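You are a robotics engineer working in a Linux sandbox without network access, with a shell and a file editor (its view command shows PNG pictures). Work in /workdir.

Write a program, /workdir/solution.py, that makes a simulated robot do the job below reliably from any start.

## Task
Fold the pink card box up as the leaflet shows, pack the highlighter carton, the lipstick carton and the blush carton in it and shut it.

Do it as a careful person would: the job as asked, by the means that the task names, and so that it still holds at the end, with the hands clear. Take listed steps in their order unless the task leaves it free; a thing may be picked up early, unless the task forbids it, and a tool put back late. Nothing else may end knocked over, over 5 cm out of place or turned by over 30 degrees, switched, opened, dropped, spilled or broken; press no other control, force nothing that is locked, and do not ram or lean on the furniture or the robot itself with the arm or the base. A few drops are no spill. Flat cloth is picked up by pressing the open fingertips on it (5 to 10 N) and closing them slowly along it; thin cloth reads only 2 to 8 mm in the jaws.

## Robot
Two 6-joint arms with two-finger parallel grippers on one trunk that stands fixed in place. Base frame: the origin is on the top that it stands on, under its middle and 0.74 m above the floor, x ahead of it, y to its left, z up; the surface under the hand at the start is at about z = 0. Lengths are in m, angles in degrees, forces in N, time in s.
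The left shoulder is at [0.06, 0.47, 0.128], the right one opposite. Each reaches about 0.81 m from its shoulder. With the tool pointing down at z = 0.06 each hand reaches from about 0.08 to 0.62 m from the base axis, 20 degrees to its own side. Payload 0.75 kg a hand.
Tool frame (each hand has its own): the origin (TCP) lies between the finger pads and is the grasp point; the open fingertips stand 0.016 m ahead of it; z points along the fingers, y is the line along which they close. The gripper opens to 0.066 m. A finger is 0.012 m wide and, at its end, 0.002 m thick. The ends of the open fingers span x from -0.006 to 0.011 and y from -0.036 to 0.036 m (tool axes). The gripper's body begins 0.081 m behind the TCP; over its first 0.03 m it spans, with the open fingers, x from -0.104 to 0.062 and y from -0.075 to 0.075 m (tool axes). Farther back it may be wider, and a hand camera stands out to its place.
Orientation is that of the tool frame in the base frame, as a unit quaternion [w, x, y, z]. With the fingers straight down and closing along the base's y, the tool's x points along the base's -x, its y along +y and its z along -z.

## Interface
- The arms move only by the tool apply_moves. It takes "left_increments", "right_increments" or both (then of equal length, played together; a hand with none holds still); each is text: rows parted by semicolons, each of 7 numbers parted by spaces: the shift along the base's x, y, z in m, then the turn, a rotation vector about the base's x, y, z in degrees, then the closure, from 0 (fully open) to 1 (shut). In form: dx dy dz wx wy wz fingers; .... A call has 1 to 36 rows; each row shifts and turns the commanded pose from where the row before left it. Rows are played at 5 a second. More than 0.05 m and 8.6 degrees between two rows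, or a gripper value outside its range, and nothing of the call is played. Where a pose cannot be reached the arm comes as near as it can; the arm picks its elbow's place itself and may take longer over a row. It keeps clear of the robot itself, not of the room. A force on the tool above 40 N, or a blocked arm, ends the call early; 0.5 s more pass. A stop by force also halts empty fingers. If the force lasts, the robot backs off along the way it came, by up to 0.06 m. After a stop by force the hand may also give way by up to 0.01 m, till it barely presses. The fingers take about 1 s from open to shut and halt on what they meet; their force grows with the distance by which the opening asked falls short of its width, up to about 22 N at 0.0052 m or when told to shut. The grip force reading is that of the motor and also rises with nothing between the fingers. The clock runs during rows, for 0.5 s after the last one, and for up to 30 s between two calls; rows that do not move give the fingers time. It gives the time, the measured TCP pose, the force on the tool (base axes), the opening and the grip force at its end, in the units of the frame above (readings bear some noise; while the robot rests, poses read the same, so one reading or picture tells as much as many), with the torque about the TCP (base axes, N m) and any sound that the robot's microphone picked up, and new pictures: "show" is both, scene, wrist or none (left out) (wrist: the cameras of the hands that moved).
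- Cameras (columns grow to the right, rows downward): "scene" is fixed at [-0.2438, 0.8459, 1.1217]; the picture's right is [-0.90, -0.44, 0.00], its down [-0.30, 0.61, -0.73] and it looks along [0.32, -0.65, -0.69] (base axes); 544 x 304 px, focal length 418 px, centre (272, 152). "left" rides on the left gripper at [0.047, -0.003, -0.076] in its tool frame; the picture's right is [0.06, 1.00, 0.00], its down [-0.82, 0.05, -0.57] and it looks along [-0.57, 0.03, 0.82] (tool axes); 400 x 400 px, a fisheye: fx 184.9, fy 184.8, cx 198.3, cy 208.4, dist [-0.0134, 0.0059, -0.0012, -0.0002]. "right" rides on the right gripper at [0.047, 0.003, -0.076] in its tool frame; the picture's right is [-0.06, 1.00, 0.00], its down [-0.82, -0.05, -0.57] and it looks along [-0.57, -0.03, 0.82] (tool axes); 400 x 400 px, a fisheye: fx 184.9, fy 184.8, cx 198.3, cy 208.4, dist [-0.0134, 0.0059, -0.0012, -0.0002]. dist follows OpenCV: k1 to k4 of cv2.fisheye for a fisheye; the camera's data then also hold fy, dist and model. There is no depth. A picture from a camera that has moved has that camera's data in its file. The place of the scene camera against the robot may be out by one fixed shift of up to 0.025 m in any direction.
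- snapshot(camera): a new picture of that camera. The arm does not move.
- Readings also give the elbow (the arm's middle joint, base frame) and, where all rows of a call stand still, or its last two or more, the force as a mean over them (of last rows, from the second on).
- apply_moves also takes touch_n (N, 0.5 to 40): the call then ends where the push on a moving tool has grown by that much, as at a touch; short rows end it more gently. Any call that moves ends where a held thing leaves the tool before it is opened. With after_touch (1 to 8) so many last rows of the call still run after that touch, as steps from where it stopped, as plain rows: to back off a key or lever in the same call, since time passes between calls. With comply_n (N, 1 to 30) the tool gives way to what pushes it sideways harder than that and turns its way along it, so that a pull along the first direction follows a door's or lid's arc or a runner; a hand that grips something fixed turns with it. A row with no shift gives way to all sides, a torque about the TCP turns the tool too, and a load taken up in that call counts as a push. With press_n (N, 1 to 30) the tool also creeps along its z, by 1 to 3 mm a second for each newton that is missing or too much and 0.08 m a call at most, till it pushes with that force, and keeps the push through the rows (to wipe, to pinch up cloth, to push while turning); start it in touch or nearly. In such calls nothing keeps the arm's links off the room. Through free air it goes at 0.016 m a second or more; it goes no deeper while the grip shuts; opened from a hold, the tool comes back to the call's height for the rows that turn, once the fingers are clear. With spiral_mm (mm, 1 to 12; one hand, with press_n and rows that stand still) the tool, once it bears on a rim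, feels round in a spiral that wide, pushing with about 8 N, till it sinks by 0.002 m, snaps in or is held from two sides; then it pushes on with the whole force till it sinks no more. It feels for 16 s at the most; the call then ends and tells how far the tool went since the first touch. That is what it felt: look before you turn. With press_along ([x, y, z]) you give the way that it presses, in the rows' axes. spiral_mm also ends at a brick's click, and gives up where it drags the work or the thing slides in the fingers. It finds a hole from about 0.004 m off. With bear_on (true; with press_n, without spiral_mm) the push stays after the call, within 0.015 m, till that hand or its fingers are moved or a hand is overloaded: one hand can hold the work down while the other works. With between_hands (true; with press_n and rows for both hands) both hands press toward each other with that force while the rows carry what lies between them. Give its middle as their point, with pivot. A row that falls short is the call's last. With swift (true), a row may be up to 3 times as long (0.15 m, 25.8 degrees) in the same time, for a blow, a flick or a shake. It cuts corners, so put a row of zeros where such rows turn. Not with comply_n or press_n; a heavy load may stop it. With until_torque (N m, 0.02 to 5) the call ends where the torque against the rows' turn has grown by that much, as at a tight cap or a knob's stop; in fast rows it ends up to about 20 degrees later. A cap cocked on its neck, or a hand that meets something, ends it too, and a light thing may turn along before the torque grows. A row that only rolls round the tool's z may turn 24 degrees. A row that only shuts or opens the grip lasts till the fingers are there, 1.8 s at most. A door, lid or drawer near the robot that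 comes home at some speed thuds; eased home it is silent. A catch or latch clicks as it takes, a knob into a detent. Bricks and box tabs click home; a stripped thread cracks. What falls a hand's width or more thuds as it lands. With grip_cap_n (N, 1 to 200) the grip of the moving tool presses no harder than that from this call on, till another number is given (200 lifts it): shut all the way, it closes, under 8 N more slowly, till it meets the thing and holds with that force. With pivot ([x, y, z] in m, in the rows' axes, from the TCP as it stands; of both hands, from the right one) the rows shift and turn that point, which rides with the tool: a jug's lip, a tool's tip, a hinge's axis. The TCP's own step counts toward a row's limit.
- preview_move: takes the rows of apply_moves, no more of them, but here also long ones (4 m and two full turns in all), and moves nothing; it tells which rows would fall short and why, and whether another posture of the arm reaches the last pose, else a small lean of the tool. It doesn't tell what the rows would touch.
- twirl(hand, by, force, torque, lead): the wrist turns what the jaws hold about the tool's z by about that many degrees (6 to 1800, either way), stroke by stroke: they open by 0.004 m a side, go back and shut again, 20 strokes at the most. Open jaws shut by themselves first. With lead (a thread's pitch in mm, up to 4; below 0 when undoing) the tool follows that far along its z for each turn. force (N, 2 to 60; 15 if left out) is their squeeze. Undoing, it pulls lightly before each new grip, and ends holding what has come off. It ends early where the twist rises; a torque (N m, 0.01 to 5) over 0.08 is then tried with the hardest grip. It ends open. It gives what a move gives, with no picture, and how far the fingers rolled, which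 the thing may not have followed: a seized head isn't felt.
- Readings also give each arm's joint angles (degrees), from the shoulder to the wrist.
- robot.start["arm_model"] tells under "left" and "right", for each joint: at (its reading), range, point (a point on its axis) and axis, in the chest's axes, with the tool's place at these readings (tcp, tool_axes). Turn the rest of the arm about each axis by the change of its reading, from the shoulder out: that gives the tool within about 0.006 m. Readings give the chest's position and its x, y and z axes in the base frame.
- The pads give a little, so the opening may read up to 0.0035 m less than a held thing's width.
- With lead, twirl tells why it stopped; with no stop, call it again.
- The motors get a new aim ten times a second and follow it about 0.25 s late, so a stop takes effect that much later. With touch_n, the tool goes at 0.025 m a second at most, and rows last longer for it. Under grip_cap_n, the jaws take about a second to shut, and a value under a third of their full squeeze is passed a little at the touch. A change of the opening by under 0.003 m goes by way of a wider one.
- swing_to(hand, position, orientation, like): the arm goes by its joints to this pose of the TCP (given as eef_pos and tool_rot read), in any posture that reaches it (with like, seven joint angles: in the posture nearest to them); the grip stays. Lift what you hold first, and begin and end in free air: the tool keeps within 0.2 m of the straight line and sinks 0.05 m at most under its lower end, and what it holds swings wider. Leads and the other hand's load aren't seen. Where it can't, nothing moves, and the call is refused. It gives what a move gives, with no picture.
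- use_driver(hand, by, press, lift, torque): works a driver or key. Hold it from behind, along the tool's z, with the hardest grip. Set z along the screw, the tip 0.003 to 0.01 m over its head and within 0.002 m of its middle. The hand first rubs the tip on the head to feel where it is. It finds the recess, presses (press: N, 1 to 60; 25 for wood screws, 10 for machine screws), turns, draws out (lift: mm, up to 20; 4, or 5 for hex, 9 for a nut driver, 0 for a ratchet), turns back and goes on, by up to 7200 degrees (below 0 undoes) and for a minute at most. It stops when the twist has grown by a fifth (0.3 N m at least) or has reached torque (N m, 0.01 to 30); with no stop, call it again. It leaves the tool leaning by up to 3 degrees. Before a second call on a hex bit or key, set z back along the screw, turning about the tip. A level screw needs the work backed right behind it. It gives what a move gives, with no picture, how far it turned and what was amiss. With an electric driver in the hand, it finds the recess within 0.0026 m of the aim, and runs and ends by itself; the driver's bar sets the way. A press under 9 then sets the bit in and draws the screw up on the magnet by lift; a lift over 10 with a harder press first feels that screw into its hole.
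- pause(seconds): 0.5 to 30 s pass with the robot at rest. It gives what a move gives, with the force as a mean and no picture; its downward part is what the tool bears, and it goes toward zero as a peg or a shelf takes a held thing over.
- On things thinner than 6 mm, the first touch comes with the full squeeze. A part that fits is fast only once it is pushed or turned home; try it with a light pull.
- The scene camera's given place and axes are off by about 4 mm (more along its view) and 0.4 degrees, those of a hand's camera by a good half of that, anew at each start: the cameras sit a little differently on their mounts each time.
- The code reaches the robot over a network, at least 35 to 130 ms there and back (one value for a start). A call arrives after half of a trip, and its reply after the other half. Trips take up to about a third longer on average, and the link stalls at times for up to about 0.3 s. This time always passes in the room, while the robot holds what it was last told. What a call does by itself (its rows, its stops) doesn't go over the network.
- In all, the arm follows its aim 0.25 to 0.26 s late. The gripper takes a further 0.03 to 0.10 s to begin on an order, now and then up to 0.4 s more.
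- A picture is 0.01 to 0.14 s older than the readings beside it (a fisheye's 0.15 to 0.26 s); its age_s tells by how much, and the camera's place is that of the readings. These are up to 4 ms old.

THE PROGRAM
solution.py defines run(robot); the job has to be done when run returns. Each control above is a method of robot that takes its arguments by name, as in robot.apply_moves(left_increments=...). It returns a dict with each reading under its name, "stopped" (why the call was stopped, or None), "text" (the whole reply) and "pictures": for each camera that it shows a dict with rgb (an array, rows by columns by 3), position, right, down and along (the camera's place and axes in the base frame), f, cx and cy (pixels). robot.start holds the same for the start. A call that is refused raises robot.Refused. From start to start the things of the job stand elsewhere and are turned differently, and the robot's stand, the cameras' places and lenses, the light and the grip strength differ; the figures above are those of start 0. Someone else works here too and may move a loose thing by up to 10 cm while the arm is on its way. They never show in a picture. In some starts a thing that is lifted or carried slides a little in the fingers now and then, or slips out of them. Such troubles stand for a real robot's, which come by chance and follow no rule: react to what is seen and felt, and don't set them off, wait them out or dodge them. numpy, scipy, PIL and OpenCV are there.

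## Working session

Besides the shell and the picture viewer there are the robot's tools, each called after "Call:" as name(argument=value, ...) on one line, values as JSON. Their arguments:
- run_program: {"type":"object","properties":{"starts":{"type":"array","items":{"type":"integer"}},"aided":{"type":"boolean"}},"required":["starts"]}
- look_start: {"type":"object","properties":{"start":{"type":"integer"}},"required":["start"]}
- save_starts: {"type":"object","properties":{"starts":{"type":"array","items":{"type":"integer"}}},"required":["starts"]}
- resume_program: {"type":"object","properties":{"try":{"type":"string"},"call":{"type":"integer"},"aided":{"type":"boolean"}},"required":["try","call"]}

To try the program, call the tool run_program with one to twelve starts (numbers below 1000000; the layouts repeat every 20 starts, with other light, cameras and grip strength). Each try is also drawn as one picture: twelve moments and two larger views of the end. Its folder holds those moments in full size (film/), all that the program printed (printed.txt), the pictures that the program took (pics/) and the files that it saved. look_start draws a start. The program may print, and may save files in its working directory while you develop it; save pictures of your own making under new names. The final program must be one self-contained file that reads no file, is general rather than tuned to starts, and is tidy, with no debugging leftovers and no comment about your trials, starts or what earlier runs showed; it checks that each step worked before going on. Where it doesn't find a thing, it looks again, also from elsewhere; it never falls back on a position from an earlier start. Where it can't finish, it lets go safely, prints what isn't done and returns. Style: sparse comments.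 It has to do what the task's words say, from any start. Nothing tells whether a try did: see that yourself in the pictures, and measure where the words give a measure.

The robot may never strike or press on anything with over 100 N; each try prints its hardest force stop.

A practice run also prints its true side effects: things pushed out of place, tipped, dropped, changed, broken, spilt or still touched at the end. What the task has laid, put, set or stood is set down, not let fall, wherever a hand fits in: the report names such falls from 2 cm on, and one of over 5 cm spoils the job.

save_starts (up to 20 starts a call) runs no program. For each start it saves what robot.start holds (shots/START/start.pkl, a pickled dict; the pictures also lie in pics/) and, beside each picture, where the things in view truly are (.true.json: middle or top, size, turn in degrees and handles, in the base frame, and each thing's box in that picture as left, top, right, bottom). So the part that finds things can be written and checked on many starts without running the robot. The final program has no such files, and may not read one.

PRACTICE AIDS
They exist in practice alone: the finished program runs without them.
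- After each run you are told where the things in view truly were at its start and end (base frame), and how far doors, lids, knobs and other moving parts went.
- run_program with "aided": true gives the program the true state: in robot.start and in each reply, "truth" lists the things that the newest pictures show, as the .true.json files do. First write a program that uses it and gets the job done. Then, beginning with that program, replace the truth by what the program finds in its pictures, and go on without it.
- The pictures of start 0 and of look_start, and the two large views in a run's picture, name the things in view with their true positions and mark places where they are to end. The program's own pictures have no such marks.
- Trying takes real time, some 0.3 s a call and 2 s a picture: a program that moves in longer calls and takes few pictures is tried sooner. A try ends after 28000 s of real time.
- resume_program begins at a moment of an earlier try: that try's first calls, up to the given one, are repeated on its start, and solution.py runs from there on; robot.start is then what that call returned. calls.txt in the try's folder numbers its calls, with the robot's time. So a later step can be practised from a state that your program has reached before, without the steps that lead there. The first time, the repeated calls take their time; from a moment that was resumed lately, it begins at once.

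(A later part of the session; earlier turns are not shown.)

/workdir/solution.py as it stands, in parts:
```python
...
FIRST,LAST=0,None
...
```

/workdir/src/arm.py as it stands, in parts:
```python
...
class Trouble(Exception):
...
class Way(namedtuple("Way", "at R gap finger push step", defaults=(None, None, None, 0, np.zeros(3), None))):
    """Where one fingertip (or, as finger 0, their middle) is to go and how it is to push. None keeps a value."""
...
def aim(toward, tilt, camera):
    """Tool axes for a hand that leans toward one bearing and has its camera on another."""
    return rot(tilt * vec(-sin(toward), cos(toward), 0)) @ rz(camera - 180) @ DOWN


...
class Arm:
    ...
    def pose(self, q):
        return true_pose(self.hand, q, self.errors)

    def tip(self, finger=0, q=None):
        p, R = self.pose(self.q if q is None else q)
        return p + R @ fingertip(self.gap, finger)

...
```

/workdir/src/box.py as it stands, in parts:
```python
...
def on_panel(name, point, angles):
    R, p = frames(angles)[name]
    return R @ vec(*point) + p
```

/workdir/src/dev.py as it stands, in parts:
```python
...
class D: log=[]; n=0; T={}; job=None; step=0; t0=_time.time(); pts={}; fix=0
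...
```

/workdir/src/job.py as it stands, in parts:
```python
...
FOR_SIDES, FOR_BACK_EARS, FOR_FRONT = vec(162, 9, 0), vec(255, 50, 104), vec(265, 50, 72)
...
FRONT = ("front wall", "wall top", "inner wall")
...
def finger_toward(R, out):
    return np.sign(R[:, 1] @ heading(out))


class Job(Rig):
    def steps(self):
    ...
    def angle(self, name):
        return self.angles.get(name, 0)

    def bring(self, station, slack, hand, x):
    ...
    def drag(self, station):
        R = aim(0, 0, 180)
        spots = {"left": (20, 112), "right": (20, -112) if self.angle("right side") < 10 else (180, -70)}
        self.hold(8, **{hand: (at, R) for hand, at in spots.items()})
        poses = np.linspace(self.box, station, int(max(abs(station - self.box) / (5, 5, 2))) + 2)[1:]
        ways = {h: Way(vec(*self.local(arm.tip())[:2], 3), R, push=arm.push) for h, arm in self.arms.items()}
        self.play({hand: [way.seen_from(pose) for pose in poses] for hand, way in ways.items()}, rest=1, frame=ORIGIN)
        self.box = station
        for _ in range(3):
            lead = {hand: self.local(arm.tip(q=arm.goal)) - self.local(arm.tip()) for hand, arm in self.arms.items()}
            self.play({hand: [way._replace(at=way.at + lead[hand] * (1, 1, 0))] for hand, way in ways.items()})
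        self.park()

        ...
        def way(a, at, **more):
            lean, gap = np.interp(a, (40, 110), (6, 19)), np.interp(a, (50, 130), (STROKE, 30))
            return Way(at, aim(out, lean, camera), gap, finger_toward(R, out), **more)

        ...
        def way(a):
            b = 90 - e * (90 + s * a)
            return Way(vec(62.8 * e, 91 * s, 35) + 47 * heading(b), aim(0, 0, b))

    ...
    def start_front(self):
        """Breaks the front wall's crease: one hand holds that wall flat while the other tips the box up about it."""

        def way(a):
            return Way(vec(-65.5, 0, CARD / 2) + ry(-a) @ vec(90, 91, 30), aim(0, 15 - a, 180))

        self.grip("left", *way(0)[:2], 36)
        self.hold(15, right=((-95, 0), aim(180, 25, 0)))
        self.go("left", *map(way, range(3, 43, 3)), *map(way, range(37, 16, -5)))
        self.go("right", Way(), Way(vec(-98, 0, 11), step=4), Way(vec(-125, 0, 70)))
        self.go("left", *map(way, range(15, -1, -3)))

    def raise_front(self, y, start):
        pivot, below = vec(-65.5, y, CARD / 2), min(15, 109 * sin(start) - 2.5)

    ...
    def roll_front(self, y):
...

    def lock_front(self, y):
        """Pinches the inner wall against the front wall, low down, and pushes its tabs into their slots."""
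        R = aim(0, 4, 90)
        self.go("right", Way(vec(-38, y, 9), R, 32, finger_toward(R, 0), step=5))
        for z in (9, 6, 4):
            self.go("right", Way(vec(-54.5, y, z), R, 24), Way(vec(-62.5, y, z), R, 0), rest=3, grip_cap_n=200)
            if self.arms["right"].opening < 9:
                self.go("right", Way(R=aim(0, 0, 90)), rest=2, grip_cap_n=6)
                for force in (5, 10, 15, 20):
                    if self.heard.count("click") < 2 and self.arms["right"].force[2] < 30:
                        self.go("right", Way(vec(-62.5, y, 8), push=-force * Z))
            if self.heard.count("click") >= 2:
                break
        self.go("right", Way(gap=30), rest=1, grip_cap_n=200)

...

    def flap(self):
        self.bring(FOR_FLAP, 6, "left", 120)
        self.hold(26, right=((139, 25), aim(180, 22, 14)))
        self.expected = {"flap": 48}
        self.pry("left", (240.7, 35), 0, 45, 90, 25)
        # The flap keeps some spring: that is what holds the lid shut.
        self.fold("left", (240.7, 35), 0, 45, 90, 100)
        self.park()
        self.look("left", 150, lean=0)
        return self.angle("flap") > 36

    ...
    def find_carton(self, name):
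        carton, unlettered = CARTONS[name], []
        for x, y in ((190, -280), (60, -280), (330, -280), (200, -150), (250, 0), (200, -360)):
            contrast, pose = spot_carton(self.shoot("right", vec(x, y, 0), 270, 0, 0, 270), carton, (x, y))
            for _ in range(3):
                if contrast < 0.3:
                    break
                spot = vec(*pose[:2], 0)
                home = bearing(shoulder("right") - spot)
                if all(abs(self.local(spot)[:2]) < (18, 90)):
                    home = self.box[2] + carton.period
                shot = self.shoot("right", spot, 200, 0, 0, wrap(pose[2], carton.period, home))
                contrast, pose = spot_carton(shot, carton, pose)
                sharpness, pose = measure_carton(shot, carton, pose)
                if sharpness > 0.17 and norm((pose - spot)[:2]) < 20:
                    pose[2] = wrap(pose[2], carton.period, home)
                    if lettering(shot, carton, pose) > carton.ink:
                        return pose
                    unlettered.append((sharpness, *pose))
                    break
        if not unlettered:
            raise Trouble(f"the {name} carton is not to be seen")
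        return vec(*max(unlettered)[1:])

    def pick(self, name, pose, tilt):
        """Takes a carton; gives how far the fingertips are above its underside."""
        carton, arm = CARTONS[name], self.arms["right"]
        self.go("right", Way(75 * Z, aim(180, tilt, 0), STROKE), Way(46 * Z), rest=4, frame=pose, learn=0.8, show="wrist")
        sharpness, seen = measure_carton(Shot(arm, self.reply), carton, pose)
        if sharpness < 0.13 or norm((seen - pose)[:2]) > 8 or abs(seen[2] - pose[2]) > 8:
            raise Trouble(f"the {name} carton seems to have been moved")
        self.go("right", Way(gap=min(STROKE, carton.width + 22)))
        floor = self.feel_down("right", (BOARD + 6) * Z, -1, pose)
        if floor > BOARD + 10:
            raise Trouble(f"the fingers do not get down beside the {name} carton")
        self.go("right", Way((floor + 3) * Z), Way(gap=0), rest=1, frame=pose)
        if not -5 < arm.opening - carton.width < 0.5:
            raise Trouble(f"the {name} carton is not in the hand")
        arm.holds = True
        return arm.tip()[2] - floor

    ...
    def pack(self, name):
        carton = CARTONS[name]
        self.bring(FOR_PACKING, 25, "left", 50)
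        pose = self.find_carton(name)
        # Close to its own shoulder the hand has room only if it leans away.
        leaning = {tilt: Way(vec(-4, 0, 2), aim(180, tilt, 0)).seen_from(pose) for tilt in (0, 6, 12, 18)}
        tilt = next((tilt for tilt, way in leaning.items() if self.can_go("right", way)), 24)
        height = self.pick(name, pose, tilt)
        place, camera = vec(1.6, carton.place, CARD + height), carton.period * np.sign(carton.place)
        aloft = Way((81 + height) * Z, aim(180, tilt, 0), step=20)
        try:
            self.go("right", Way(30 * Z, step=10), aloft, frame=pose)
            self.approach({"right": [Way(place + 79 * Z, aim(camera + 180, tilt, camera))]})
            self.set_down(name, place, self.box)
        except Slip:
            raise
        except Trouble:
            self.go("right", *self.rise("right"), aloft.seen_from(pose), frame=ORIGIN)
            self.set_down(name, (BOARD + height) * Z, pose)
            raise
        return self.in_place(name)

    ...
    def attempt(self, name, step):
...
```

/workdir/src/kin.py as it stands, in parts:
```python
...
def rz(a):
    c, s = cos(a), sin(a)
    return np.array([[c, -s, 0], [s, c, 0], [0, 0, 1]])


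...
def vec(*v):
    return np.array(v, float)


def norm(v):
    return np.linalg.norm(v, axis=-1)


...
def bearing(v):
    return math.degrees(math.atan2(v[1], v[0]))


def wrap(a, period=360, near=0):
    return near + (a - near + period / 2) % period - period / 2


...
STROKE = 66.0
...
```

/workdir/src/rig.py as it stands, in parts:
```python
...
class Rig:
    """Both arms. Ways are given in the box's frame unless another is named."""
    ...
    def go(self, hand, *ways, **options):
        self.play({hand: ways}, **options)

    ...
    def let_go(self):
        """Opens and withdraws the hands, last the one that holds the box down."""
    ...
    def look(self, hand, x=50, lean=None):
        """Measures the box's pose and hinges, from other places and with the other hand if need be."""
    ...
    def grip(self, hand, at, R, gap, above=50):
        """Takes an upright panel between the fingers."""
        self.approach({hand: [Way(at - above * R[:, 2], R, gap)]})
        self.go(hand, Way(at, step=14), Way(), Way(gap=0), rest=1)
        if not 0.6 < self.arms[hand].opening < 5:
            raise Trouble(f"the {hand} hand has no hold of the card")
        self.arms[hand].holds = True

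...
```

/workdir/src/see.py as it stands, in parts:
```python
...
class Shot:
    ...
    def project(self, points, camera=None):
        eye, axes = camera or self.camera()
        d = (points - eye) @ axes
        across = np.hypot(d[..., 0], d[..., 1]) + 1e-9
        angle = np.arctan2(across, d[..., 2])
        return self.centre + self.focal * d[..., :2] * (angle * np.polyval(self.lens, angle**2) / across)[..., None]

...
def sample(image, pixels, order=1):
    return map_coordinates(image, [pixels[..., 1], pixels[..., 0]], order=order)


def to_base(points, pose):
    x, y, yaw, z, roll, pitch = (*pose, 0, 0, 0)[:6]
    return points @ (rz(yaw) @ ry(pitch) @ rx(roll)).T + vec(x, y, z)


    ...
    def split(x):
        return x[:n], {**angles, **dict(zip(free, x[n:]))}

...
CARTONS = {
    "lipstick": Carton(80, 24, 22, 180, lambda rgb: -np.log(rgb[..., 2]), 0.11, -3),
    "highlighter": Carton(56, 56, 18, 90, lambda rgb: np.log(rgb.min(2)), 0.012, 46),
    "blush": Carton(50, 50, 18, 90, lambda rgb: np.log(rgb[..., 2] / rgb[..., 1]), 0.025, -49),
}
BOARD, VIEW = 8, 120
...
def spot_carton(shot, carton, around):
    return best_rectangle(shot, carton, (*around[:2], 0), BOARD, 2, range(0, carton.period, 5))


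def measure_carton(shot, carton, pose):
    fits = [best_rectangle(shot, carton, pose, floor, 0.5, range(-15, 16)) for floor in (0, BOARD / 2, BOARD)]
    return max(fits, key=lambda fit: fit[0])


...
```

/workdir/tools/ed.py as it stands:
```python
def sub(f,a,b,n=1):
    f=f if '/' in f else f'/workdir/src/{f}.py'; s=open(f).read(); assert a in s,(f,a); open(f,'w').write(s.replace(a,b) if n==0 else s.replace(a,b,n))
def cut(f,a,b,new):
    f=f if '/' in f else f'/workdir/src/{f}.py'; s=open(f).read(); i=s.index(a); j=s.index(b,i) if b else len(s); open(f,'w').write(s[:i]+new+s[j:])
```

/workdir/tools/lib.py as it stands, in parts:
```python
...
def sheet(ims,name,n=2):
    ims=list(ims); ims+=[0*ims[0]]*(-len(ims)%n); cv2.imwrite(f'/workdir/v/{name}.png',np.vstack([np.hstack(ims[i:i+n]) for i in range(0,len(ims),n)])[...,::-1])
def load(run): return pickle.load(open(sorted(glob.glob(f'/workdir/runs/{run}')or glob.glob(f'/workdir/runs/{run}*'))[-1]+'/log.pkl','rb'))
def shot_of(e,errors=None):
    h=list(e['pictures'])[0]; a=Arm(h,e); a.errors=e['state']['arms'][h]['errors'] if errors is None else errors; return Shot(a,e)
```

```bash
cd /workdir && ./pr 044_start204 330 | grep -a -E '^#(13[4-9]|14[0-9]|15[0-9]) ' | head -40; echo; ./pr 044_start209 220 | grep -a -E '^#(13[0-9]|14[0-3]) ' | head -20;  for d in runs/042* runs/044*; do grep -a 'start_front' $d/printed.txt | head -3 | tail -1| cut -c1-130; done
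```

```text
#134 raise_front |r[-116 -25 81] e[-1.2 -2.9 1.1] F[-7 0 0]  iw=10 wt=11 fw=51 rs=88
#135 raise_front |r[-68 -23 92] e[0.3 -0.6 0.4] F[-6 1 0]  iw=6 wt=7 fw=82 rfe=89 lfe=89
#136 roll_front |r[-60 -22 86] e[0.8 0.2 2. ] F[-6 1 1]  fw=89
#137 roll_front |r[-35 -24 80] e[0.8 -1.6 3.8] F[-8 0 3]  pink(277 58 1 75/0) iw=13 wt=33 rfe=90
#138 roll_front |r[-22 -23 58] e[1.2 -0.6 3.7] F[-7 1 1]  wt=76
#139 roll_front |r[-25 -23 44] e[0.4 -0.9 2.7] F[2 0 5]  wt=96 fw=88 rs=90
#140 roll_front |r[-29 -21 33] e[0.3 1.4 0.5] F[0 0 4]  pink(274 54 1 73/0) wt=98 iw=28
#141 roll_front |r[-37 -20 24] e[0.3 1.7 0.9] F[5 0 4]  pink(274 53 1 72/0) iw=47
#142 lock_front |r[-36 -21 15] e[2.5 0.8 6.1] F[-6 2 3]  iw=51
#143 lock_front |r[-60 -23 15] e[2.1 -0.5 5.7] F[7 -1 3] o7.1  pink(275 55 1 73/0) iw=109 fw=90 wt=72
#144 lock_front |r[-60 -23 14] e[2.4 -0.5 5.5] F[7 -1 5] o6.9  
#145 lock_front |r[-60 -22 14] e[2.4 -0.5 6.3] F[1 0 16] o6.9  
#146 lock_front |r[-60 -22 14] e[2.5 -0.5 6. ] F[0 0 22] o6.9  iw=107 wt=73
#147 lock_front |r[-60 -22 14] e[2.4 -0.5 5.8] F[-4 2 20] o6.9  iw=103 wt=77
#148 lock_front |r[-60 -22 14] e[2.4 -0.5 5.6] F[2 0 23] o6.9  iw=101 wt=79
#149 lock_front |r[-63.2 -22.1 2.6] e[-0.7 -0.1 -3.4] F[2 0 5] o13.6 ['stopped in row 3 (right hand): the force on the tool passed its limit at 40 N (the readings are from after the'] iw=96 wt=83
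#150 let_go |r[-63.5 -22.8 2.9] e[-0.4 -0.7 0.3] F[0 0 2] ['heard: click, click'] 
#151 park |r[-317 -89 167] e[-0.9 1.8 -2.7] F[4 -2 0]  
#152 swing_home  
#153 let_go |l[27 91 28] e[-0. -0.1 0.2] F[0 0 0]  
#154 park |l[220 78 169] e[1.6 0.1 -1. ] F[0 -3 -2]  
#155 swing_home  
#156 shoot |r[-31 -52 175] e[-1.7 0.6 1.9] F[-7 2 -2]  
#157 park |r[-316 -92 170] e[-0.3 -0.4 0.3] F[3 -3 0]  
#158 grip |l[35 91 79] e[-2.6 -0.1 -0.1] F[3 2 0]  
#159 grip |l[26 91 29] e[0.9 0.2 -2.2] F[1 0 2] o1.6  

#130 ear |r[-66 -46 93] e[0.8 -1.4 -2.5] F[1 -1 -3]  rfe=86
#131 park |l[219 73 170] e[0.5 -0.8 -0.3] F[-1 -5 2] |r[-315 -93 173] e[0.9 1.5 2.6] F[5 -3 1]  
#132 shoot |r[-29 -50 174] e[0.5 2.3 0.2] F[-8 2 -3]  
#133 park |r[-317 -94 169] e[-1.6 -0.1 -1.5] F[4 -3 0]  
#134 grip |l[36 90 81] e[-1.8 -1.4 1.1] F[4 3 0]  
#135 grip |l[25 92 30] e[0.6 1.4 -1.1] F[0 0 3] o1.4  
#136 hold |r[-97 2 73] e[-2.4 1.7 -0.1] F[0 0 3]  
#137 hold |r[-95.6 0.8 4.8] e[-0.6 0.8 1.8] F[-5 0 19]  
#138 start_front |l[12 91 57] e[-0.2 0.4 0.6] F[-4 -3 2] o1.4  pink(262 49 8 73/5) fw=6
#139 start_front |r[-126 -1 68] e[-0.5 -1.4 -2.2] F[4 -1 -2]  
#140 start_front |l[16 90 49] e[-8.5 -0.6 17.4] F[-1 2 18] o1.4  pink(262 49 1 73/0)
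#141 front |l[16 90 49] e[-8.4 -1. 17.3] F[4 6 33] o1.4  
#142 raise_front |r[-186 -22 19] e[0.2 -0.2 0.2] F[-3 0 1]  
#143 raise_front |r[-180 -22 14] e[-0.1 0.4 0.9] F[-5 1 1]  
#159 start_front |l[25 92 30] e[0. 0.6 -0.8] F[-5 -3 0] o1.4  pink(265 48 2 72/0) fw=16
#128 start_front |l[25 91 31] e[0.2 -0.5 -0.6] F[-4 -5 -2] o1.1  pink(262 48 2 72/0) fw=16
#130 start_front |l[26 91 31] e[1.3 -0.4 -0.5] F[-4 -4 -1] o1.3  pink(263 46 2 71/0) fw=16
#127 start_front |l[25 89 31] e[0.5 -2. -0.1] F[-4 -3 -1] o1.3  pink(269 49 2 72/0) fw=16
#132 start_front |l[26 91 31] e[1. -0.3 -0.2] F[-5 -4 -1] o1.5  pink(260 42 2 71/0) fw=16
#136 start_front |l[25 92 32] e[0.7 1.1 0.3] F[-4 -4 -1] o1.4  pink(264 47 2 72/0) fw=16
#136 start_front |l[24 91 29] e[-0.7 0. -1.9] F[-4 -5 0] o1.4  pink(267 51 2 72/0) fw=16
#127 start_front |l[25 91 30] e[0.6 -0.4 -1.6] F[-4 -4 -2] o1.1  pink(271 50 2 73/0) fw=16
#148 start_front |l[25 91 30] e[0.1 0.4 -1.3] F[-4 -3 -1] o1.3  pink(265 52 2 73/0) fw=16
#132 start_front |l[25 91 30] e[0.6 -0.4 -0.9] F[-4 -4 -1] o1.6  pink(267 53 2 73/0) fw=16
#145 start_front |l[25 91 31] e[0.3 0.5 -0.7] F[-4 -3 -2] o1.6  pink(269 51 2 73/1) fw=16
#139 start_front |l[25 92 30] e[0.4 0.5 -0.9] F[-5 -5 -2] o1.4  pink(268 47 2 72/0) fw=16
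#134 start_front |l[25 92 31] e[0.6 0.8 -0.6] F[-5 -3 -2] o1.1  pink(268 48 2 73/0) fw=16
#130 start_front |l[26 92 30] e[1.5 1. -0.8] F[-4 -5 -1] o1.3  pink(267 49 1 73/0)
#129 start_front |l[25 91 30] e[0.6 0.1 -1.6] F[-4 -4 -2] o1.6  pink(273 52 2 73/1) fw=16
#132 start_front |l[24 91 30] e[-0.1 -0.1 -1.6] F[-5 -4 -2] o1.3  pink(261 47 2 72/0) fw=16
#131 start_front |l[25 91 31] e[0.6 -0.2 -0.6] F[-4 -4 0] o1.2  pink(270 49 2 72/0) fw=16
#140 start_front |l[16 90 49] e[-8.5 -0.6 17.4] F[-1 2 18] o1.4  pink(262 49 1 73/0)
#140 start_front |l[24 92 31] e[-0.3 0.6 -0.3] F[-5 -3 -2] o1.1  pink(266 53 2 74/0) fw=16
#131 start_front |l[26 92 30] e[1.6 0.9 -1.2] F[-5 -4 -2] o1.4  pink(265 44 2 71/1) fw=16
#141 start_front |l[25 91 31] e[0.9 -0.2 0.1] F[-5 -4 -2] o1.2  pink(268 44 2 71/0) fw=16
#131 start_front |l[25 91 30] e[0.5 -0.2 -1.3] F[-5 -4 -2] o1.4  pink(264 47 2 72/0) fw=16
```

```bash
cd /workdir && ./pr 044_start200 170 | sed -n '/^== 10/,/^== 11/p' | grep -a -v -E 'feel_down|park|set_down' | head -50; cat tools/carts.py | head -30
```

```text
== 10 packing the lipstick carton t=761
#284 shoot |r[-260 5 178] e[1.3 -0.3 -0.4] F[-3 1 -2]  
  spot_carton 0.53 [ 109.1 -312.5   80. ]
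#285 shoot |r[-307 71 108] e[0. -0.6 -0.7] F[3 0 2]  
  spot_carton 0.49 [  99.  -311.3   95. ]
  measure_carton 0.18 [  99.5 -311.8   95. ]
  lettering 0.164
#286 pick |r[-354 81 46] e[-2.5 -0.1 -0.5] F[0 0 2]  
  measure_carton 0.43 [  90.4 -314.7 -100. ]
While packing the lipstick carton: the lipstick carton seems to have been moved
#287 let_go |l[262 29 168] e[2.6 2.8 -2.2] F[-1 -1 -1]  
#289 let_go |r[-352 81 45] e[-1.2 0.1 -1.4] F[-1 0 2]  
== 10 packing the lipstick carton t=779
#291 shoot |l[79 -35 178] e[-1.7 2.4 0.6] F[4 4 -2]  
  find_box [240.8  20.2  79.9] err [ 0.9 -0.1  0.4] share 0.97 rs=87(90) rbe=85(86) rfe=91(90) ls=87(90) lbe=88(86) lfe=91(90) fw=89(90) wt=78(85) iw=96(94) f=45(46) lw=9
#293 shoot |r[-260 4 178] e[2.3 -0.3 -0.4] F[-3 1 -2]  
  spot_carton 0.52 [ 109.1 -312.5   80. ]
#294 shoot |r[-308 71 109] e[-0.4 -0.7 0.5] F[4 -1 1]  
  spot_carton 0.49 [  99.  -311.3   95. ]
  measure_carton 0.18 [  94.1 -314.3   83. ]
  lettering 0.206
#295 pick |r[-356 85 44] e[-1. -0.5 -2.3] F[0 0 3]  
  measure_carton 0.56 [  89.4 -314.8 -102. ]
#296 pick |r[-358 86 44] e[-2.5 -0. -2.2] F[-1 0 -1]  
#302 pick |r[-350 86 15] e[4.8 0.3 4.9] F[1 0 -1] o23.1  lips(101 -312 19 -9/0)
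#303 pack |r[-353 86 94] e[1.8 0.2 4.8] F[1 0 -2] o23.1  lips(101 -315 98 -9/0)
#304 pack |r[3 -4 92] e[1.2 -1.4 2.9] F[-8 2 -2] o23.1  lips(248 22 96 -12/0)
#314 shoot |r[-29 -45 171] e[1.1 2.9 -3.4] F[8 -2 1]  
  find_box [241.3  19.3  79.9] err [ 1.3 -1.   0.5] share 0.99 rs=87(90) rbe=85(86) rfe=91(90) ls=87(90) lbe=88(86) lfe=91(90) fw=89(90) wt=78(85) iw=96(94) f=45(46) lw=9
  measure_carton 0.31 [243.4  14.4  79.9]
== -> True
== 11 packing the highlighter carton t=825
from lib import *
for pat in sys.argv[1:]:
  for d in sorted(glob.glob(f'/workdir/runs/{pat}*')):
    L=load(d.split('/')[-1]); o=[]
    for i,e in enumerate(L[:-1]):
        if e['tag']=='pick' and L[i+1]['tag']=='pack':
            n=list(CARTONS)[e['step']-10]; s=n[:4]
            for f in (L[i-1],e,L[i+1],L[i+2]):
                a=f['state']['arms']['right']; p,R=true_pose('right',a['q'],a['errors']); t=f['T'][n+' carton']
                s+=' %d,%d/%d'%(*(R.T@(1000*np.array(t['centre'])-p)-TIP)[::2].round(),t.get('tilt',0))
            o.append(s)
    print(d[-3:],' | '.join(o))
```

```bash
cd /workdir && cat tools/lib.py; cat tools/tcart.py; ./pr 044_start200 400 | grep -a -o 'lips([^)]*)' | head -3
```

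```text
import pickle,glob,time,sys,json
exec(compile(''.join(open(f'/workdir/src/{f}.py').read() for f in('kin','arm','box','see')),'lib','exec'))
np.set_printoptions(precision=2,suppress=True,linewidth=200)
def tangles(T): return {k.replace('lid flap','flap').replace('lid wing','wing'):t['now'] for k,t in T.items() if 'now' in t}
def draw(shot,pose,angles,z=2,edges=True):
    im=cv2.resize(np.uint8(np.clip((shot.rgb-4)*210/shot.level,0,255)),None,fx=z,fy=z,interpolation=cv2.INTER_CUBIC)
    c=shot.camera(); P=lambda u:np.int32(16*(np.clip(u,-400,800)*z+(z-1)/2))
    for p in faces(c[0],pose,angles): cv2.polylines(im,[P(shot.project(p))],True,(0,0,255),1,cv2.LINE_AA,4)
    if edges:
        for u in match_edges(shot,pose,angles,2)[1]: cv2.circle(im,tuple(map(int,P(u))),20,(0,255,0),-1,cv2.LINE_AA,4)
    return im
def sheet(ims,name,n=2):
    ims=list(ims); ims+=[0*ims[0]]*(-len(ims)%n); cv2.imwrite(f'/workdir/v/{name}.png',np.vstack([np.hstack(ims[i:i+n]) for i in range(0,len(ims),n)])[...,::-1])
def load(run): return pickle.load(open(sorted(glob.glob(f'/workdir/runs/{run}')or glob.glob(f'/workdir/runs/{run}*'))[-1]+'/log.pkl','rb'))
def shot_of(e,errors=None):
    h=list(e['pictures'])[0]; a=Arm(h,e); a.errors=e['state']['arms'][h]['errors'] if errors is None else errors; return Shot(a,e)
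from lib import *
import os
def errors_of(run,L):
    e=L[-1]['state']['arms']['right']['errors']
    return e if len(e)==17 else np.r_[e[:6],np.zeros(5),e[6:]]
for run in sys.argv[1:]:
    L=load(run); err=errors_of(run,L); out={n:[] for n in CARTONS}; bad={n:[(0,0)] for n in CARTONS}; k=0
    for e in L:
        if 'right' not in e['pictures'] or not any(v[0]=='spot_carton' and v[1][-1]!=CARD for v in e.get('vision',[])): continue
        s=shot_of(e,err); eye=s.camera()[0]; k+=1
        for n,c in CARTONS.items():
            t=e['T'][n+' carton']; tp=1000*np.array(t['centre'])[:2]; con,p=spot_carton(s,c,eye,8); good=norm(p[:2]-tp)<20
            if good and norm(tp-eye[:2])<45:
                c2,p2=measure_carton(s,c,p,8); out[n].append('%.2f (%d: %.1f %.1f %.1f; %.2f/%.2f)'%(con,norm(tp-eye[:2]),*(p2[:2]-tp),wrap(p2[2]-t['yaw'],c.period),c2,measure_carton(s,c,p,0)[0]))
            elif good: out[n].append('%.2f'%con)
            elif con>.2: bad[n].append((con,measure_carton(s,c,p,8)[0]))
            elif norm(tp-eye[:2])<45: out[n].append('MISS')
    for n in out: print(run[4:],n[:4],' '.join(out[n]),'| false',len(bad[n])-1,np.max(bad[n],0))
lips(101 -312 19 -9/0)
lips(101 -315 98 -9/0)
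lips(248 22 96 -12/0)
```

```bash
cd /workdir && cat > /tmp/a.py <<'E'
from lib import *
L=load('044_start200'); c=CARTONS['lipstick']; ims=[]
for e in L:
    if e['n'] in (284,285,286,295):
        s=shot_of(e); t=e['T']['lipstick carton']; tp=1000*np.array(t['centre']); print(e['n'],tp,t['yaw'])
        pitch=.5; pose=(tp[0],tp[1],t['yaw'])
        grid = to_base(pitch * np.mgrid[-VIEW-30 : VIEW + 31, -VIEW-30 : VIEW + 31, :1][..., 0].T, (*pose, 8 + c.height))
        px=s.project(grid); im=np.dstack([sample(s.rgb[...,k],px) for k in range(3)]); im=np.uint8(np.clip(255*(im/im.max())**.6,0,255)).copy()
        cv2.rectangle(im,(150-80,150-24),(150+80,150+24),(0,255,0),1); ims.append(im)
        ims.append(cv2.resize(np.uint8(np.clip(s.rgb-4,0,255)),(301,301)))
        print(measure_carton(s,c,pose))
sheet(ims,'a',4)
E
./py /tmp/a.py
```

```text
284 [  97. -313.   19.] -103.0
(0.17797723412513733, array([  99.52, -313.41,  -88.  ]))
285 [  97. -313.   19.] -103.0
(0.17182904481887817, array([  96.99, -312.5 ,  -89.  ]))
286 [  97. -313.   19.] -103.0
(0.4331029951572418, array([  90.57, -314.91, -100.  ]))
295 [  97. -313.   19.] -103.0
(0.5573701858520508, array([  89.43, -314.97, -102.  ]))
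```

View /workdir/v/a.png

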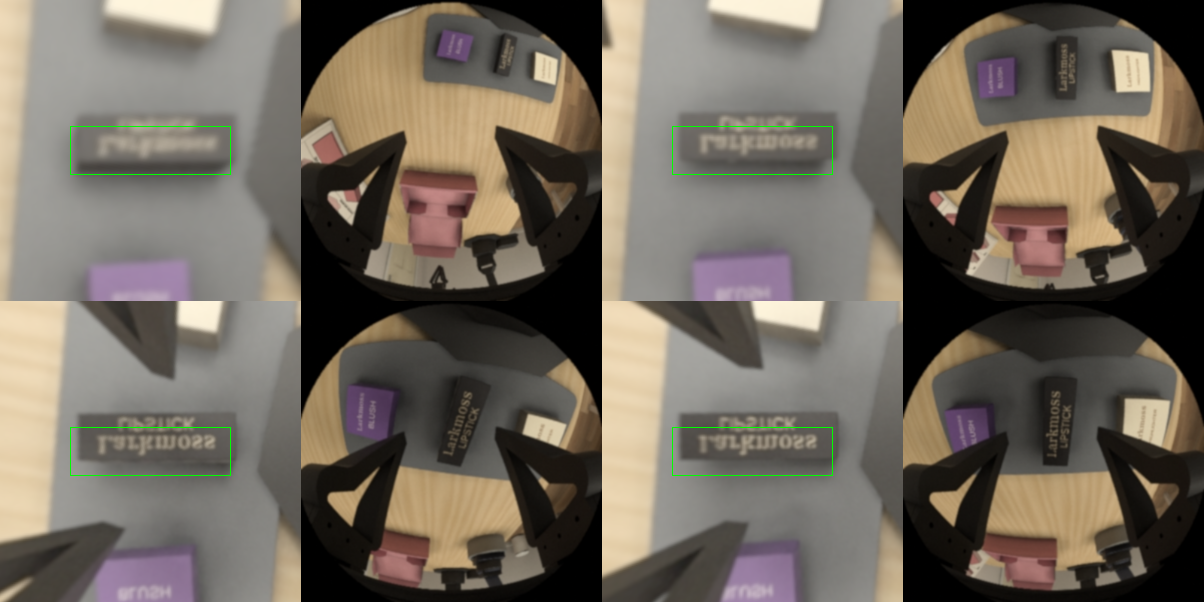

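```bash
cd /workdir && cat > tools/tlip.py <<'E'
from lib import *
from multiprocessing import Pool
c0=CARTONS['lipstick']
sh={'B':c0.shade,'k.5':lambda p:.5*np.log(p[...,0])-1.5*np.log(p[...,2]),'k1':lambda p:np.log(p[...,0])-2*np.log(p[...,2])}
def one(d):
    L=load(d.split('/')[-1]); o=[]
    es=[e for e in L if e['step']==10 and any(v[0] in('measure_carton','spot_carton') for v in e.get('vision',[]))]
    hov=[e for e in es if e['tag']=='pick'][0]; ref=[v for v in hov['vision'] if v[0]=='measure_carton'][0][2][1]
    first=es[0]; near=es[es.index(hov)-1] if 0 else [e for e in es if e['n']<hov['n']][-1]; last=es[-1]
    for k,f in sh.items():
        c=c0._replace(shade=f); con,p=spot_carton(shot_of(first),c,(190,-280)); s=shot_of(near); c2,p2=spot_carton(s,c,p); m,p3=measure_carton(s,c,p2)
        h=measure_carton(shot_of(hov),c,ref)[0]; b=measure_carton(shot_of(last),c,[v for v in last['vision'] if v[0]=='measure_carton'][0][1][0])[0]
        o.append('%.2f(%3d) %.2f %.2f(%2d %3d) h%.2f b%.2f'%(con,norm((p-ref)[:2]),c2,m,norm((p3-ref)[:2]),wrap(p3[2]-ref[2],180),h,b))
    return d[-3:]+' '+' | '.join(o)
with Pool(8) as P: print(*P.map(one,sorted(glob.glob('/workdir/runs/042*')+[d for d in glob.glob('/workdir/runs/044*') if '204' not in d])),sep='\n')
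E
time ./py tools/tlip.py
```

```text
multiprocessing.pool.RemoteTraceback: 
"""
Traceback (most recent call last):
  File "/workdir/tools/tlip.py", line 12, in one
    h=measure_carton(shot_of(hov),c,ref)[0]; b=measure_carton(shot_of(last),c,[v for v in last['vision'] if v[0]=='measure_carton'][0][1][0])[0]
                                                              ~~~~~~~^^^^^^
  File "/workdir/tools/lib.py", line 16, in shot_of
    h=list(e['pictures'])[0]; a=Arm(h,e); a.errors=e['state']['arms'][h]['errors'] if errors is None else errors; return Shot(a,e)
      ~~~~~~~~~~~~~~~~~~~^^^
IndexError: list index out of range
"""

The above exception was the direct cause of the following exception:

Traceback (most recent call last):
  File "/workdir/tools/tlip.py", line 15, in <module>
    with Pool(8) as P: print(*P.map(one,sorted(glob.glob('/workdir/runs/042*')+[d for d in glob.glob('/workdir/runs/044*') if '204' not in d])),sep='\n')
                              ~~~~~^^^^^^^^^^^^^^^^^^^^^^^^^^^^^^^^^^^^^^^^^^^^^^^^^^^^^^^^^^^^^^^^^^^^^^^^^^^^^^^^^^^^^^^^^^^^^^^^^^^^^^^^^^^^
IndexError: list index out of range

real	0m7.004s
user	0m12.984s
sys	0m0.708s
```

```bash
cd /workdir && sed -i "s/b=measure_carton(shot_of(last),/b=measure_carton(shot_of([e for e in L if e['step']==10 and e['pictures']][-1]),/" tools/tlip.py && time ./py tools/tlip.py
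```

```text
103 0.44( 17) 0.55 0.27( 2  -1) h0.59 b0.31 | 0.49(  6) 0.60 0.30( 2   0) h0.62 b0.25 | 0.54(  6) 0.64 0.33( 2   0) h0.65 b0.19
105 0.57(  6) 0.66 0.41( 1   0) h0.68 b0.41 | 0.62(  6) 0.70 0.45( 1   0) h0.71 b0.35 | 0.67(  4) 0.74 0.49( 0   0) h0.73 b0.29
107 0.52( 19) 0.54 0.24( 4   6) h0.60 b0.34 | 0.54( 12) 0.59 0.26( 4   6) h0.62 b0.28 | 0.56( 12) 0.63 0.29( 4   6) h0.64 b0.23
108 0.51( 13) 0.55 0.31( 1   0) h0.68 b0.29 | 0.57(  5) 0.60 0.34( 1   0) h0.70 b0.24 | 0.62(  5) 0.65 0.38( 0   0) h0.72 b0.20
110 0.62(  2) 0.62 0.40( 0   0) h0.59 b0.41 | 0.68(  2) 0.67 0.44( 0   0) h0.63 b0.35 | 0.74(  2) 0.71 0.48( 0   0) h0.66 b0.29
112 0.52(  5) 0.65 0.42( 1   1) h0.63 b0.36 | 0.59(  5) 0.69 0.46( 1   1) h0.66 b0.31 | 0.65(  5) 0.74 0.50( 1   1) h0.68 b0.26
114 0.59( 18) 0.57 0.27( 2  -1) h0.60 b0.33 | 0.59( 18) 0.62 0.31( 2  -1) h0.63 b0.25 | 0.59( 18) 0.67 0.36( 2  -1) h0.66 b0.18
116 0.54(  6) 0.64 0.39( 1   0) h0.64 b0.41 | 0.60(  4) 0.68 0.43( 1   0) h0.67 b0.36 | 0.65(  4) 0.73 0.48( 1   0) h0.70 b0.30
118 0.50(  3) 0.68 0.47( 0   0) h0.67 b0.37 | 0.55(  3) 0.72 0.51( 0   0) h0.70 b0.33 | 0.60(  3) 0.76 0.54( 0   0) h0.72 b0.27
119 0.57(  4) 0.64 0.37( 1   0) h0.64 b0.31 | 0.63(  4) 0.69 0.41( 1   0) h0.68 b0.25 | 0.68(  3) 0.73 0.45( 1   0) h0.70 b0.19
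200 0.53( 18) 0.49 0.18( 9  15) h0.43 b0.31 | 0.54( 11) 0.52 0.20( 5   9) h0.46 b0.26 | 0.56( 11) 0.56 0.22( 6  10) h0.48 b0.21
201 0.64(  3) 0.67 0.46( 1   0) h0.67 b0.41 | 0.70(  3) 0.72 0.50( 0   0) h0.70 b0.36 | 0.75(  3) 0.76 0.54( 0   0) h0.72 b0.31
202 0.54(  4) 0.67 0.48( 0   0) h0.66 b0.46 | 0.59(  4) 0.72 0.53( 0   0) h0.71 b0.42 | 0.64(  4) 0.76 0.57( 0   0) h0.74 b0.37
203 0.45( 13) 0.56 0.33( 1   0) h0.59 b0.42 | 0.49(  6) 0.59 0.36( 1   0) h0.62 b0.33 | 0.53(  6) 0.63 0.39( 1   0) h0.64 b0.26
206 0.58(  4) 0.57 0.33( 0   0) h0.53 b0.34 | 0.64(  4) 0.62 0.36( 0  -1) h0.57 b0.25 | 0.70(  4) 0.66 0.39( 0  -1) h0.58 b0.19
208 0.52( 19) 0.56 0.28( 2   0) h0.64 b0.34 | 0.54(  6) 0.61 0.32( 2   0) h0.66 b0.27 | 0.59(  6) 0.65 0.34( 2   0) h0.67 b0.19
209 0.47(  4) 0.63 0.39( 0   0) h0.62 b0.33 | 0.52(  4) 0.68 0.43( 0   0) h0.65 b0.27 | 0.57(  4) 0.72 0.47( 0  -1) h0.68 b0.21
211 0.50(  6) 0.62 0.33( 1   0) h0.60 b0.40 | 0.55(  6) 0.66 0.36( 1   1) h0.62 b0.33 | 0.60(  6) 0.69 0.38( 1   1) h0.63 b0.26
213 0.54(  5) 0.66 0.42( 0  -1) h0.56 b0.38 | 0.62(  5) 0.70 0.46( 0  -1) h0.60 b0.33 | 0.69(  5) 0.75 0.51( 0  -1) h0.62 b0.28
215 0.61(  2) 0.62 0.36( 1  -1) h0.61 b0.41 | 0.68(  2) 0.66 0.39( 1  -1) h0.64 b0.32 | 0.74(  2) 0.71 0.42( 1  -1) h0.67 b0.23
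217 0.52(  6) 0.66 0.44( 0   1) h0.64 b0.35 | 0.58(  6) 0.71 0.48( 0   1) h0.67 b0.29 | 0.63(  6) 0.75 0.52( 0   1) h0.69 b0.24
real	0m27.153s
user	0m53.083s
sys	0m0.760s
```

```bash
cd /workdir && cat > tools/thov.py <<'E'
from lib import *
for d in sorted(sum((glob.glob(f'/workdir/runs/{p}*') for p in sys.argv[1:]),[])):
    L=load(d.split('/')[-1]); o=[]
    for i,e in enumerate(L):
        for v in e.get('vision',[]):
            if v[0]=='measure_carton':
                if e['tag']=='pick':
                    n=list(CARTONS)[e['step']-10]; t=e['T'].get(n+' carton'); d_=rz(-prev[1][2])@(v[2][1]-prev[1])
                    o.append('%.2f>%.2f (%4.1f %4.1f %3d) yaw %3d'%(prev[0],v[2][0],*d_[:2],wrap(d_[2],90),wrap(v[2][1][2]-t['yaw'],90) if t else 0))
                prev=v[2]
    print(d[-3:],' | '.join(o))
E
./py tools/thov.py 042 044
```

```text
103 0.27>0.58 (-0.0  2.5   1) yaw   0 | 0.69>0.61 (-0.5  0.0   0) yaw  -1 | 0.39>0.44 ( 0.0  1.0   0) yaw  -1
105 0.41>0.68 (-0.5  1.0   0) yaw   0 | 0.72>0.64 ( 0.0  0.0   0) yaw  -1 | 0.42>0.44 (-1.0  0.0   0) yaw   0
107 0.24>0.59 (-0.1  4.0  -6) yaw   1 | 0.71>0.65 ( 0.0  0.0   0) yaw   0 | 0.41>0.43 (-1.0 -0.0   0) yaw   0
108 0.31>0.68 (-0.5  1.0   0) yaw   0 | 0.69>0.62 ( 0.5 -0.0   0) yaw   0 | 0.40>0.41 (-0.0  0.5   1) yaw   0
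110 0.40>0.59 (-0.5  0.5   0) yaw   2 | 0.72>0.59 (-0.5 -0.0   0) yaw   1 | 0.59>0.09 (-31.0 20.9  -6) yaw -20 | 0.51>0.41 ( 0.0  0.0   0) yaw   1 | 0.41>0.42 (-0.5  0.5   0) yaw   1
112 0.42>0.63 (-0.5  1.0  -1) yaw   0 | 0.69>0.08 (-42.4 -30.6 -15) yaw -12 | 0.61>0.48 ( 0.0  0.0  -1) yaw   0 | 0.38>0.42 (-0.5 -0.0   0) yaw   1
114 0.27>0.60 (-0.0  2.5   0) yaw   0 | 0.70>0.62 (-0.5  0.0   0) yaw   0 | 0.42>0.45 (-1.0  0.5   0) yaw   0
116 0.39>0.64 (-0.0  1.5   0) yaw   1 | 0.69>0.64 (-0.0  0.5   0) yaw   0 | 0.40>0.44 (-0.5  0.5   0) yaw   0
118 0.47>0.67 (-0.5  0.5   0) yaw   1 | 0.71>0.63 ( 0.5 -0.5   0) yaw   0 | 0.43>0.46 (-1.0  0.0   0) yaw   0
119 0.37>0.64 (-0.5  1.5   0) yaw   0 | 0.67>0.57 ( 0.0  0.0   0) yaw   0 | 0.40>0.44 (-0.5  0.5   0) yaw   0
200 0.18>0.43 (-2.1  9.4 -15) yaw   2 | 0.18>0.56 (-1.1  4.6  -5) yaw   0 | 0.65>0.56 ( 0.0  0.0   0) yaw   0 | 0.38>0.44 (-1.0  0.5   0) yaw   0
201 0.46>0.67 (-0.5  1.0   0) yaw   1 | 0.71>0.53 ( 0.0  0.0   0) yaw   1 | 0.41>0.43 (-0.0 -0.5   0) yaw   1
202 0.48>0.66 ( 0.0  0.0   0) yaw   0 | 0.68>0.63 ( 0.0  0.0   0) yaw   0 | 0.42>0.43 (-1.0  0.5   0) yaw   0
203 0.33>0.59 (-0.0  1.5   0) yaw   0 | 0.78>0.72 (-0.5  0.5   0) yaw  -1 | 0.41>0.44 (-0.0  0.5   0) yaw  -1
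204 
206 0.33>0.53 (-0.5  0.5   0) yaw   1 | 0.71>0.66 ( 0.0  0.5   0) yaw  -1 | 0.39>0.44 (-1.5  0.0   0) yaw  -1
208 0.28>0.64 (-1.0  2.0   0) yaw   0 | 0.78>0.08 (-40.9 -25.3 -15) yaw -13 | 0.68>0.52 ( 0.5 -0.5   0) yaw   0 | 0.42>0.46 (-1.0  0.5   0) yaw  -1
209 0.39>0.62 (-0.5  0.5   0) yaw   0 | 0.69>0.62 ( 0.0 -0.5   0) yaw   0 | 0.41>0.45 (-0.5  0.5   0) yaw   0
211 0.33>0.60 (-1.0  0.5   0) yaw   0 | 0.81>0.76 ( 0.5  0.0   0) yaw  -1 | 0.41>0.44 (-0.5  0.5   0) yaw   0
213 0.42>0.56 (-0.5  0.5   1) yaw   1 | 0.70>0.62 (-0.5 -0.0   0) yaw   0 | 0.40>0.47 ( 0.0  1.5   0) yaw   0
215 0.36>0.61 (-0.0  1.0   1) yaw   2 | 0.72>0.63 ( 0.0  0.5   0) yaw   0 | 0.42>0.44 (-0.5  1.5   0) yaw   0
217 0.44>0.64 (-0.5  0.5  -1) yaw   0 | 0.69>0.65 ( 0.5  0.5   0) yaw   0 | 0.41>0.45 ( 0.0 -0.5   0) yaw   0
```

```bash
cd /workdir && ./py tools/thov.py 043; cat tools/ed.py
```

```text
105 0.43>0.68 (-0.5  1.0  -1) yaw   0 | 0.57>0.59 (-1.5 -0.5   1) yaw   1 | 0.53>0.55 (-0.5 -0.0   0) yaw   1 | 0.50>0.59 ( 0.5  0.0   1) yaw   2 | 0.63>0.52 (-1.5 -0.5   0) yaw   0 | 0.65>0.60 (-0.0 -1.0   0) yaw   0 | 0.61>0.58 (-0.0 -0.5   0) yaw   0 | 0.70>0.65 ( 0.5 -0.0   0) yaw  -1 | 0.71>0.44 (-0.5 -1.0   0) yaw  -1 | 0.71>0.18 ( 0.1  7.0  -1) yaw  -1 | 0.34>0.21 ( 0.5  1.5   0) yaw  -1 | 0.41>0.44 (-0.5  0.5   0) yaw   0 | 0.39>0.45 (-2.0  0.5   0) yaw   0 | 0.39>0.45 (-1.5 -0.0   0) yaw  -1
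def sub(f,a,b,n=1):
    f=f if '/' in f else f'/workdir/src/{f}.py'; s=open(f).read(); assert a in s,(f,a); open(f,'w').write(s.replace(a,b) if n==0 else s.replace(a,b,n))
def cut(f,a,b,new):
    f=f if '/' in f else f'/workdir/src/{f}.py'; s=open(f).read(); i=s.index(a); j=s.index(b,i) if b else len(s); open(f,'w').write(s[:i]+new+s[j:])
```

```bash
cd /workdir && cat > /tmp/e.py <<'E'
from ed import *
sub('job','''        if sharpness < 0.13 or norm((seen - pose)[:2]) > 8 or abs(seen[2] - pose[2]) > 8:
            raise Trouble(f"the {name} carton seems to have been moved")
        self.go("right", Way(gap=min(STROKE, carton.width + 22)))
''','''        if sharpness < 0.13 or norm(seen - pose) > 12:
            raise Trouble(f"the {name} carton seems to have been moved")
        if sharpness > 0.3:
            pose[:] = seen
        self.go("right", Way(46 * Z, aim(180, tilt, 0), min(STROKE, carton.width + 22)), frame=pose)
''')
sub('job','''            for _ in range(3):
                if contrast < 0.3:''','''            for distance in (200, 180, 165):
                if contrast < 0.3:''')
sub('job','spot, 200, 0, 0,','spot, distance, 0, 0,')
sub('job','''        self.go("left", *map(way, range(15, -1, -3)))
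''','''        self.go("left", *map(way, range(15, -1, -3)))
        if self.arms["left"].tip()[2] > way(0).at[2] + 7:
            raise Trouble("the box has slid in the left hand")
''')
cut('job','    def lock_front','    def flap(','''    def tabs_home(self):
        return self.heard.count("click") >= 2

    def lock_front(self, y):
        """Pinches the inner wall against the front wall, low down, and pushes its tabs into their slots."""
        arm, R = self.arms["right"], aim(0, 4, 90)
        self.go("right", Way(vec(-38, y, 9), R, 32, finger_toward(R, 0), step=5))
        for z in (9, 6, 4):
            self.go("right", Way(vec(-54.5, y, z), R, 24), Way(vec(-62.5, y, z), R, 0), rest=3, grip_cap_n=200)
            if arm.opening < 9 and not self.tabs_home():
                self.go("right", Way(R=aim(0, 0, 90)), rest=2, grip_cap_n=6)
                for force in (5, 10, 15, 20):
                    if arm.force[2] < 27 and not self.tabs_home():
                        self.go("right", Way(vec(-62.5, y, 8), push=-force * Z))
                self.go("right", Way(vec(-62.5, y, 11)), rest=1)
            if self.tabs_home():
                break
        self.go("right", Way(gap=30), rest=1, grip_cap_n=200)

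    def front(self):
        self.bring(FOR_FRONT, 8, "right", 0)
        if self.angle("front wall") <= 82:
            self.heard = ""
        elif self.tabs_home():
            return True
        self.expected = dict(zip(FRONT, (90, 84, 96)))
        edge = on_panel("inner wall", (-174.8, 0, 0), self.angles)
        start = bearing((-65.5 - edge[0], abs(edge[2])))
        if start < 14:
            self.start_front()
        else:
            self.grip("left", vec(25, 91, 31), aim(0, 15, 180), 36)
        # With the side held upright, the ears stop the front wall and the next crease takes the bend.
        self.go("left", Way(push=-6 * Z))
        self.raise_front(-22, np.clip(start, 15, 80))
        self.roll_front(-22)
        self.lock_front(-22)
        self.let_go()
        self.look("right", 0)
        return self.tabs_home() and self.angle("front wall") > 82

''')
E
./py /tmp/e.py; ./pr 044_start209 330 | sed -n '/^== 5/,/^== 6/p' | grep -a -E 'find_box|^==|start_front' | head; ls exp | tail -8; cat exp/$(ls -t exp | head -1)
```

```text
== 5 rolling over and locking the front wall t=422
#138 start_front |l[12 91 57] e[-0.2 0.4 0.6] F[-4 -3 2] o1.4  pink(262 49 8 73/5) fw=6
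#139 start_front |r[-126 -1 68] e[-0.5 -1.4 -2.2] F[4 -1 -2]  
#140 start_front |l[16 90 49] e[-8.5 -0.6 17.4] F[-1 2 18] o1.4  pink(262 49 1 73/0)
  find_box [266.5  46.3  72. ] err [ 0.3 -2.   0.7] share 0.99 rs=87(87) rbe=88(86) rfe=91(86) ls=88(90) lbe=91(86) lfe=88(86) fw=6(6) wt=0(0) iw=0(-0)
== -> False
== 5 rolling over and locking the front wall t=513
#183 start_front |l[12 92 55] e[-0.2 0.9 -1.4] F[-6 -4 -2] o1.4  pink(263 44 21 72/18) fw=18 rfe=85
#184 start_front |r[-125 0 68] e[-0.2 -0.4 -1.7] F[5 0 -2]  pink(263 44 21 72/17)
#185 start_front |l[26 91 31] e[1.4 0.1 -0.6] F[-5 -5 -2] o1.4  pink(265 48 2 72/1) fw=16
e9.py
elbow.py
f1.py
f2.py
g1.py
ops.py
ops_031.py
prev.py
def main(job,steps):
    plan=[]; _ap=Rig.approach
    def ap(s,ways):
        a=s.arms['right']
        if a.holds and 'right' in ways and plan:
            d=plan.pop(0); w=ways['right'][0]; p=s.local(a.tip())
            s.go('right',w._replace(at=w.at+d*unit(p-w.at))); s.go('right',Way(gap=min(66,a.opening+8)),rest=2); raise Slip('emulated drop %d'%d)
        return _ap(s,ways)
    Rig.approach=ap
    for st,ds in zip(steps[10:13],DROPS):
        plan[:]=ds; print('RESULT',job.attempt(*st) or job.attempt(*st))
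DROPS=([0,30,110],[0,25,110],[0,25,110])
```

```bash
cd /workdir && cat > /tmp/e.py <<'E'
from ed import *
sub('job','''        """Takes a carton; gives how far the fingertips are above its underside."""''','''        """Takes a carton; gives where it lay and how far the fingertips are above its underside."""''')
sub('job','''        if sharpness > 0.3:
            pose[:] = seen
''','''        pose = seen if sharpness > 0.3 else pose
''')
sub('job','return arm.tip()[2] - floor','return pose, arm.tip()[2] - floor')
sub('job','        height = self.pick(','        pose, height = self.pick(')
E
./py /tmp/e.py
cat > exp/inj.py <<'E'
def main(job,steps):
    k=int(abs(sum(job.robot.start['left_eef_pos'])+3*sum(job.robot.start['right_eef_pos']))*1e4)%6; left=[k]; print('INJECT',k)
    _c=Rig.call; seen={}
    def c(s,control,**o):
        _c(s,control,**o); t=D.log[-1]['tag']; seen[t]=seen.get(t,0)+1
        if left and (t,seen[t])=={1:('roll_front',2),2:('roll_front',5),3:('lock_front',2)}.get(k): left.pop(); raise Trouble('emulated')
    Rig.call=c
    print("ALL DONE" if all(job.attempt(*s) for s in steps[FIRST:LAST]) else "NOT DONE")
E
./mk && ./py tools/dry.py 3 | tail -8; ./mk inj
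```

```text
steps 0 None
#371 tuck_lid |l[-3 48 73] ['76 33 68 -2 83 -113; NEAR 12 l_fa r_rail '] 
#372 tuck_lid |l[-3 48 72] ['75 29 73 0 76 -114; NEAR 12 l_fa r_rail '] 
#373 tuck_lid |l[-6 48 68] ['74 27 77 1 70 -115; NEAR 13 l_fa r_rail '] 
#374 tuck_lid |l[-7 48 63] ['75 28 78 1 70 -115; NEAR 14 l_fa r_rail '] 
#375 tuck_lid |l[-7 48 59] ['75 28 78 1 69 -115; NEAR 14 l_fa r_rail '] 
#376 tuck_lid |l[-7 48 57] ['75 28 78 1 69 -115; NEAR 14 l_fa r_rail '] 
#377 park |l[200 30 225] ['49 -14 103 5 82 11; NEAR 13 l_fa r_rail '] 
t=902 real 7
steps 0 None
```

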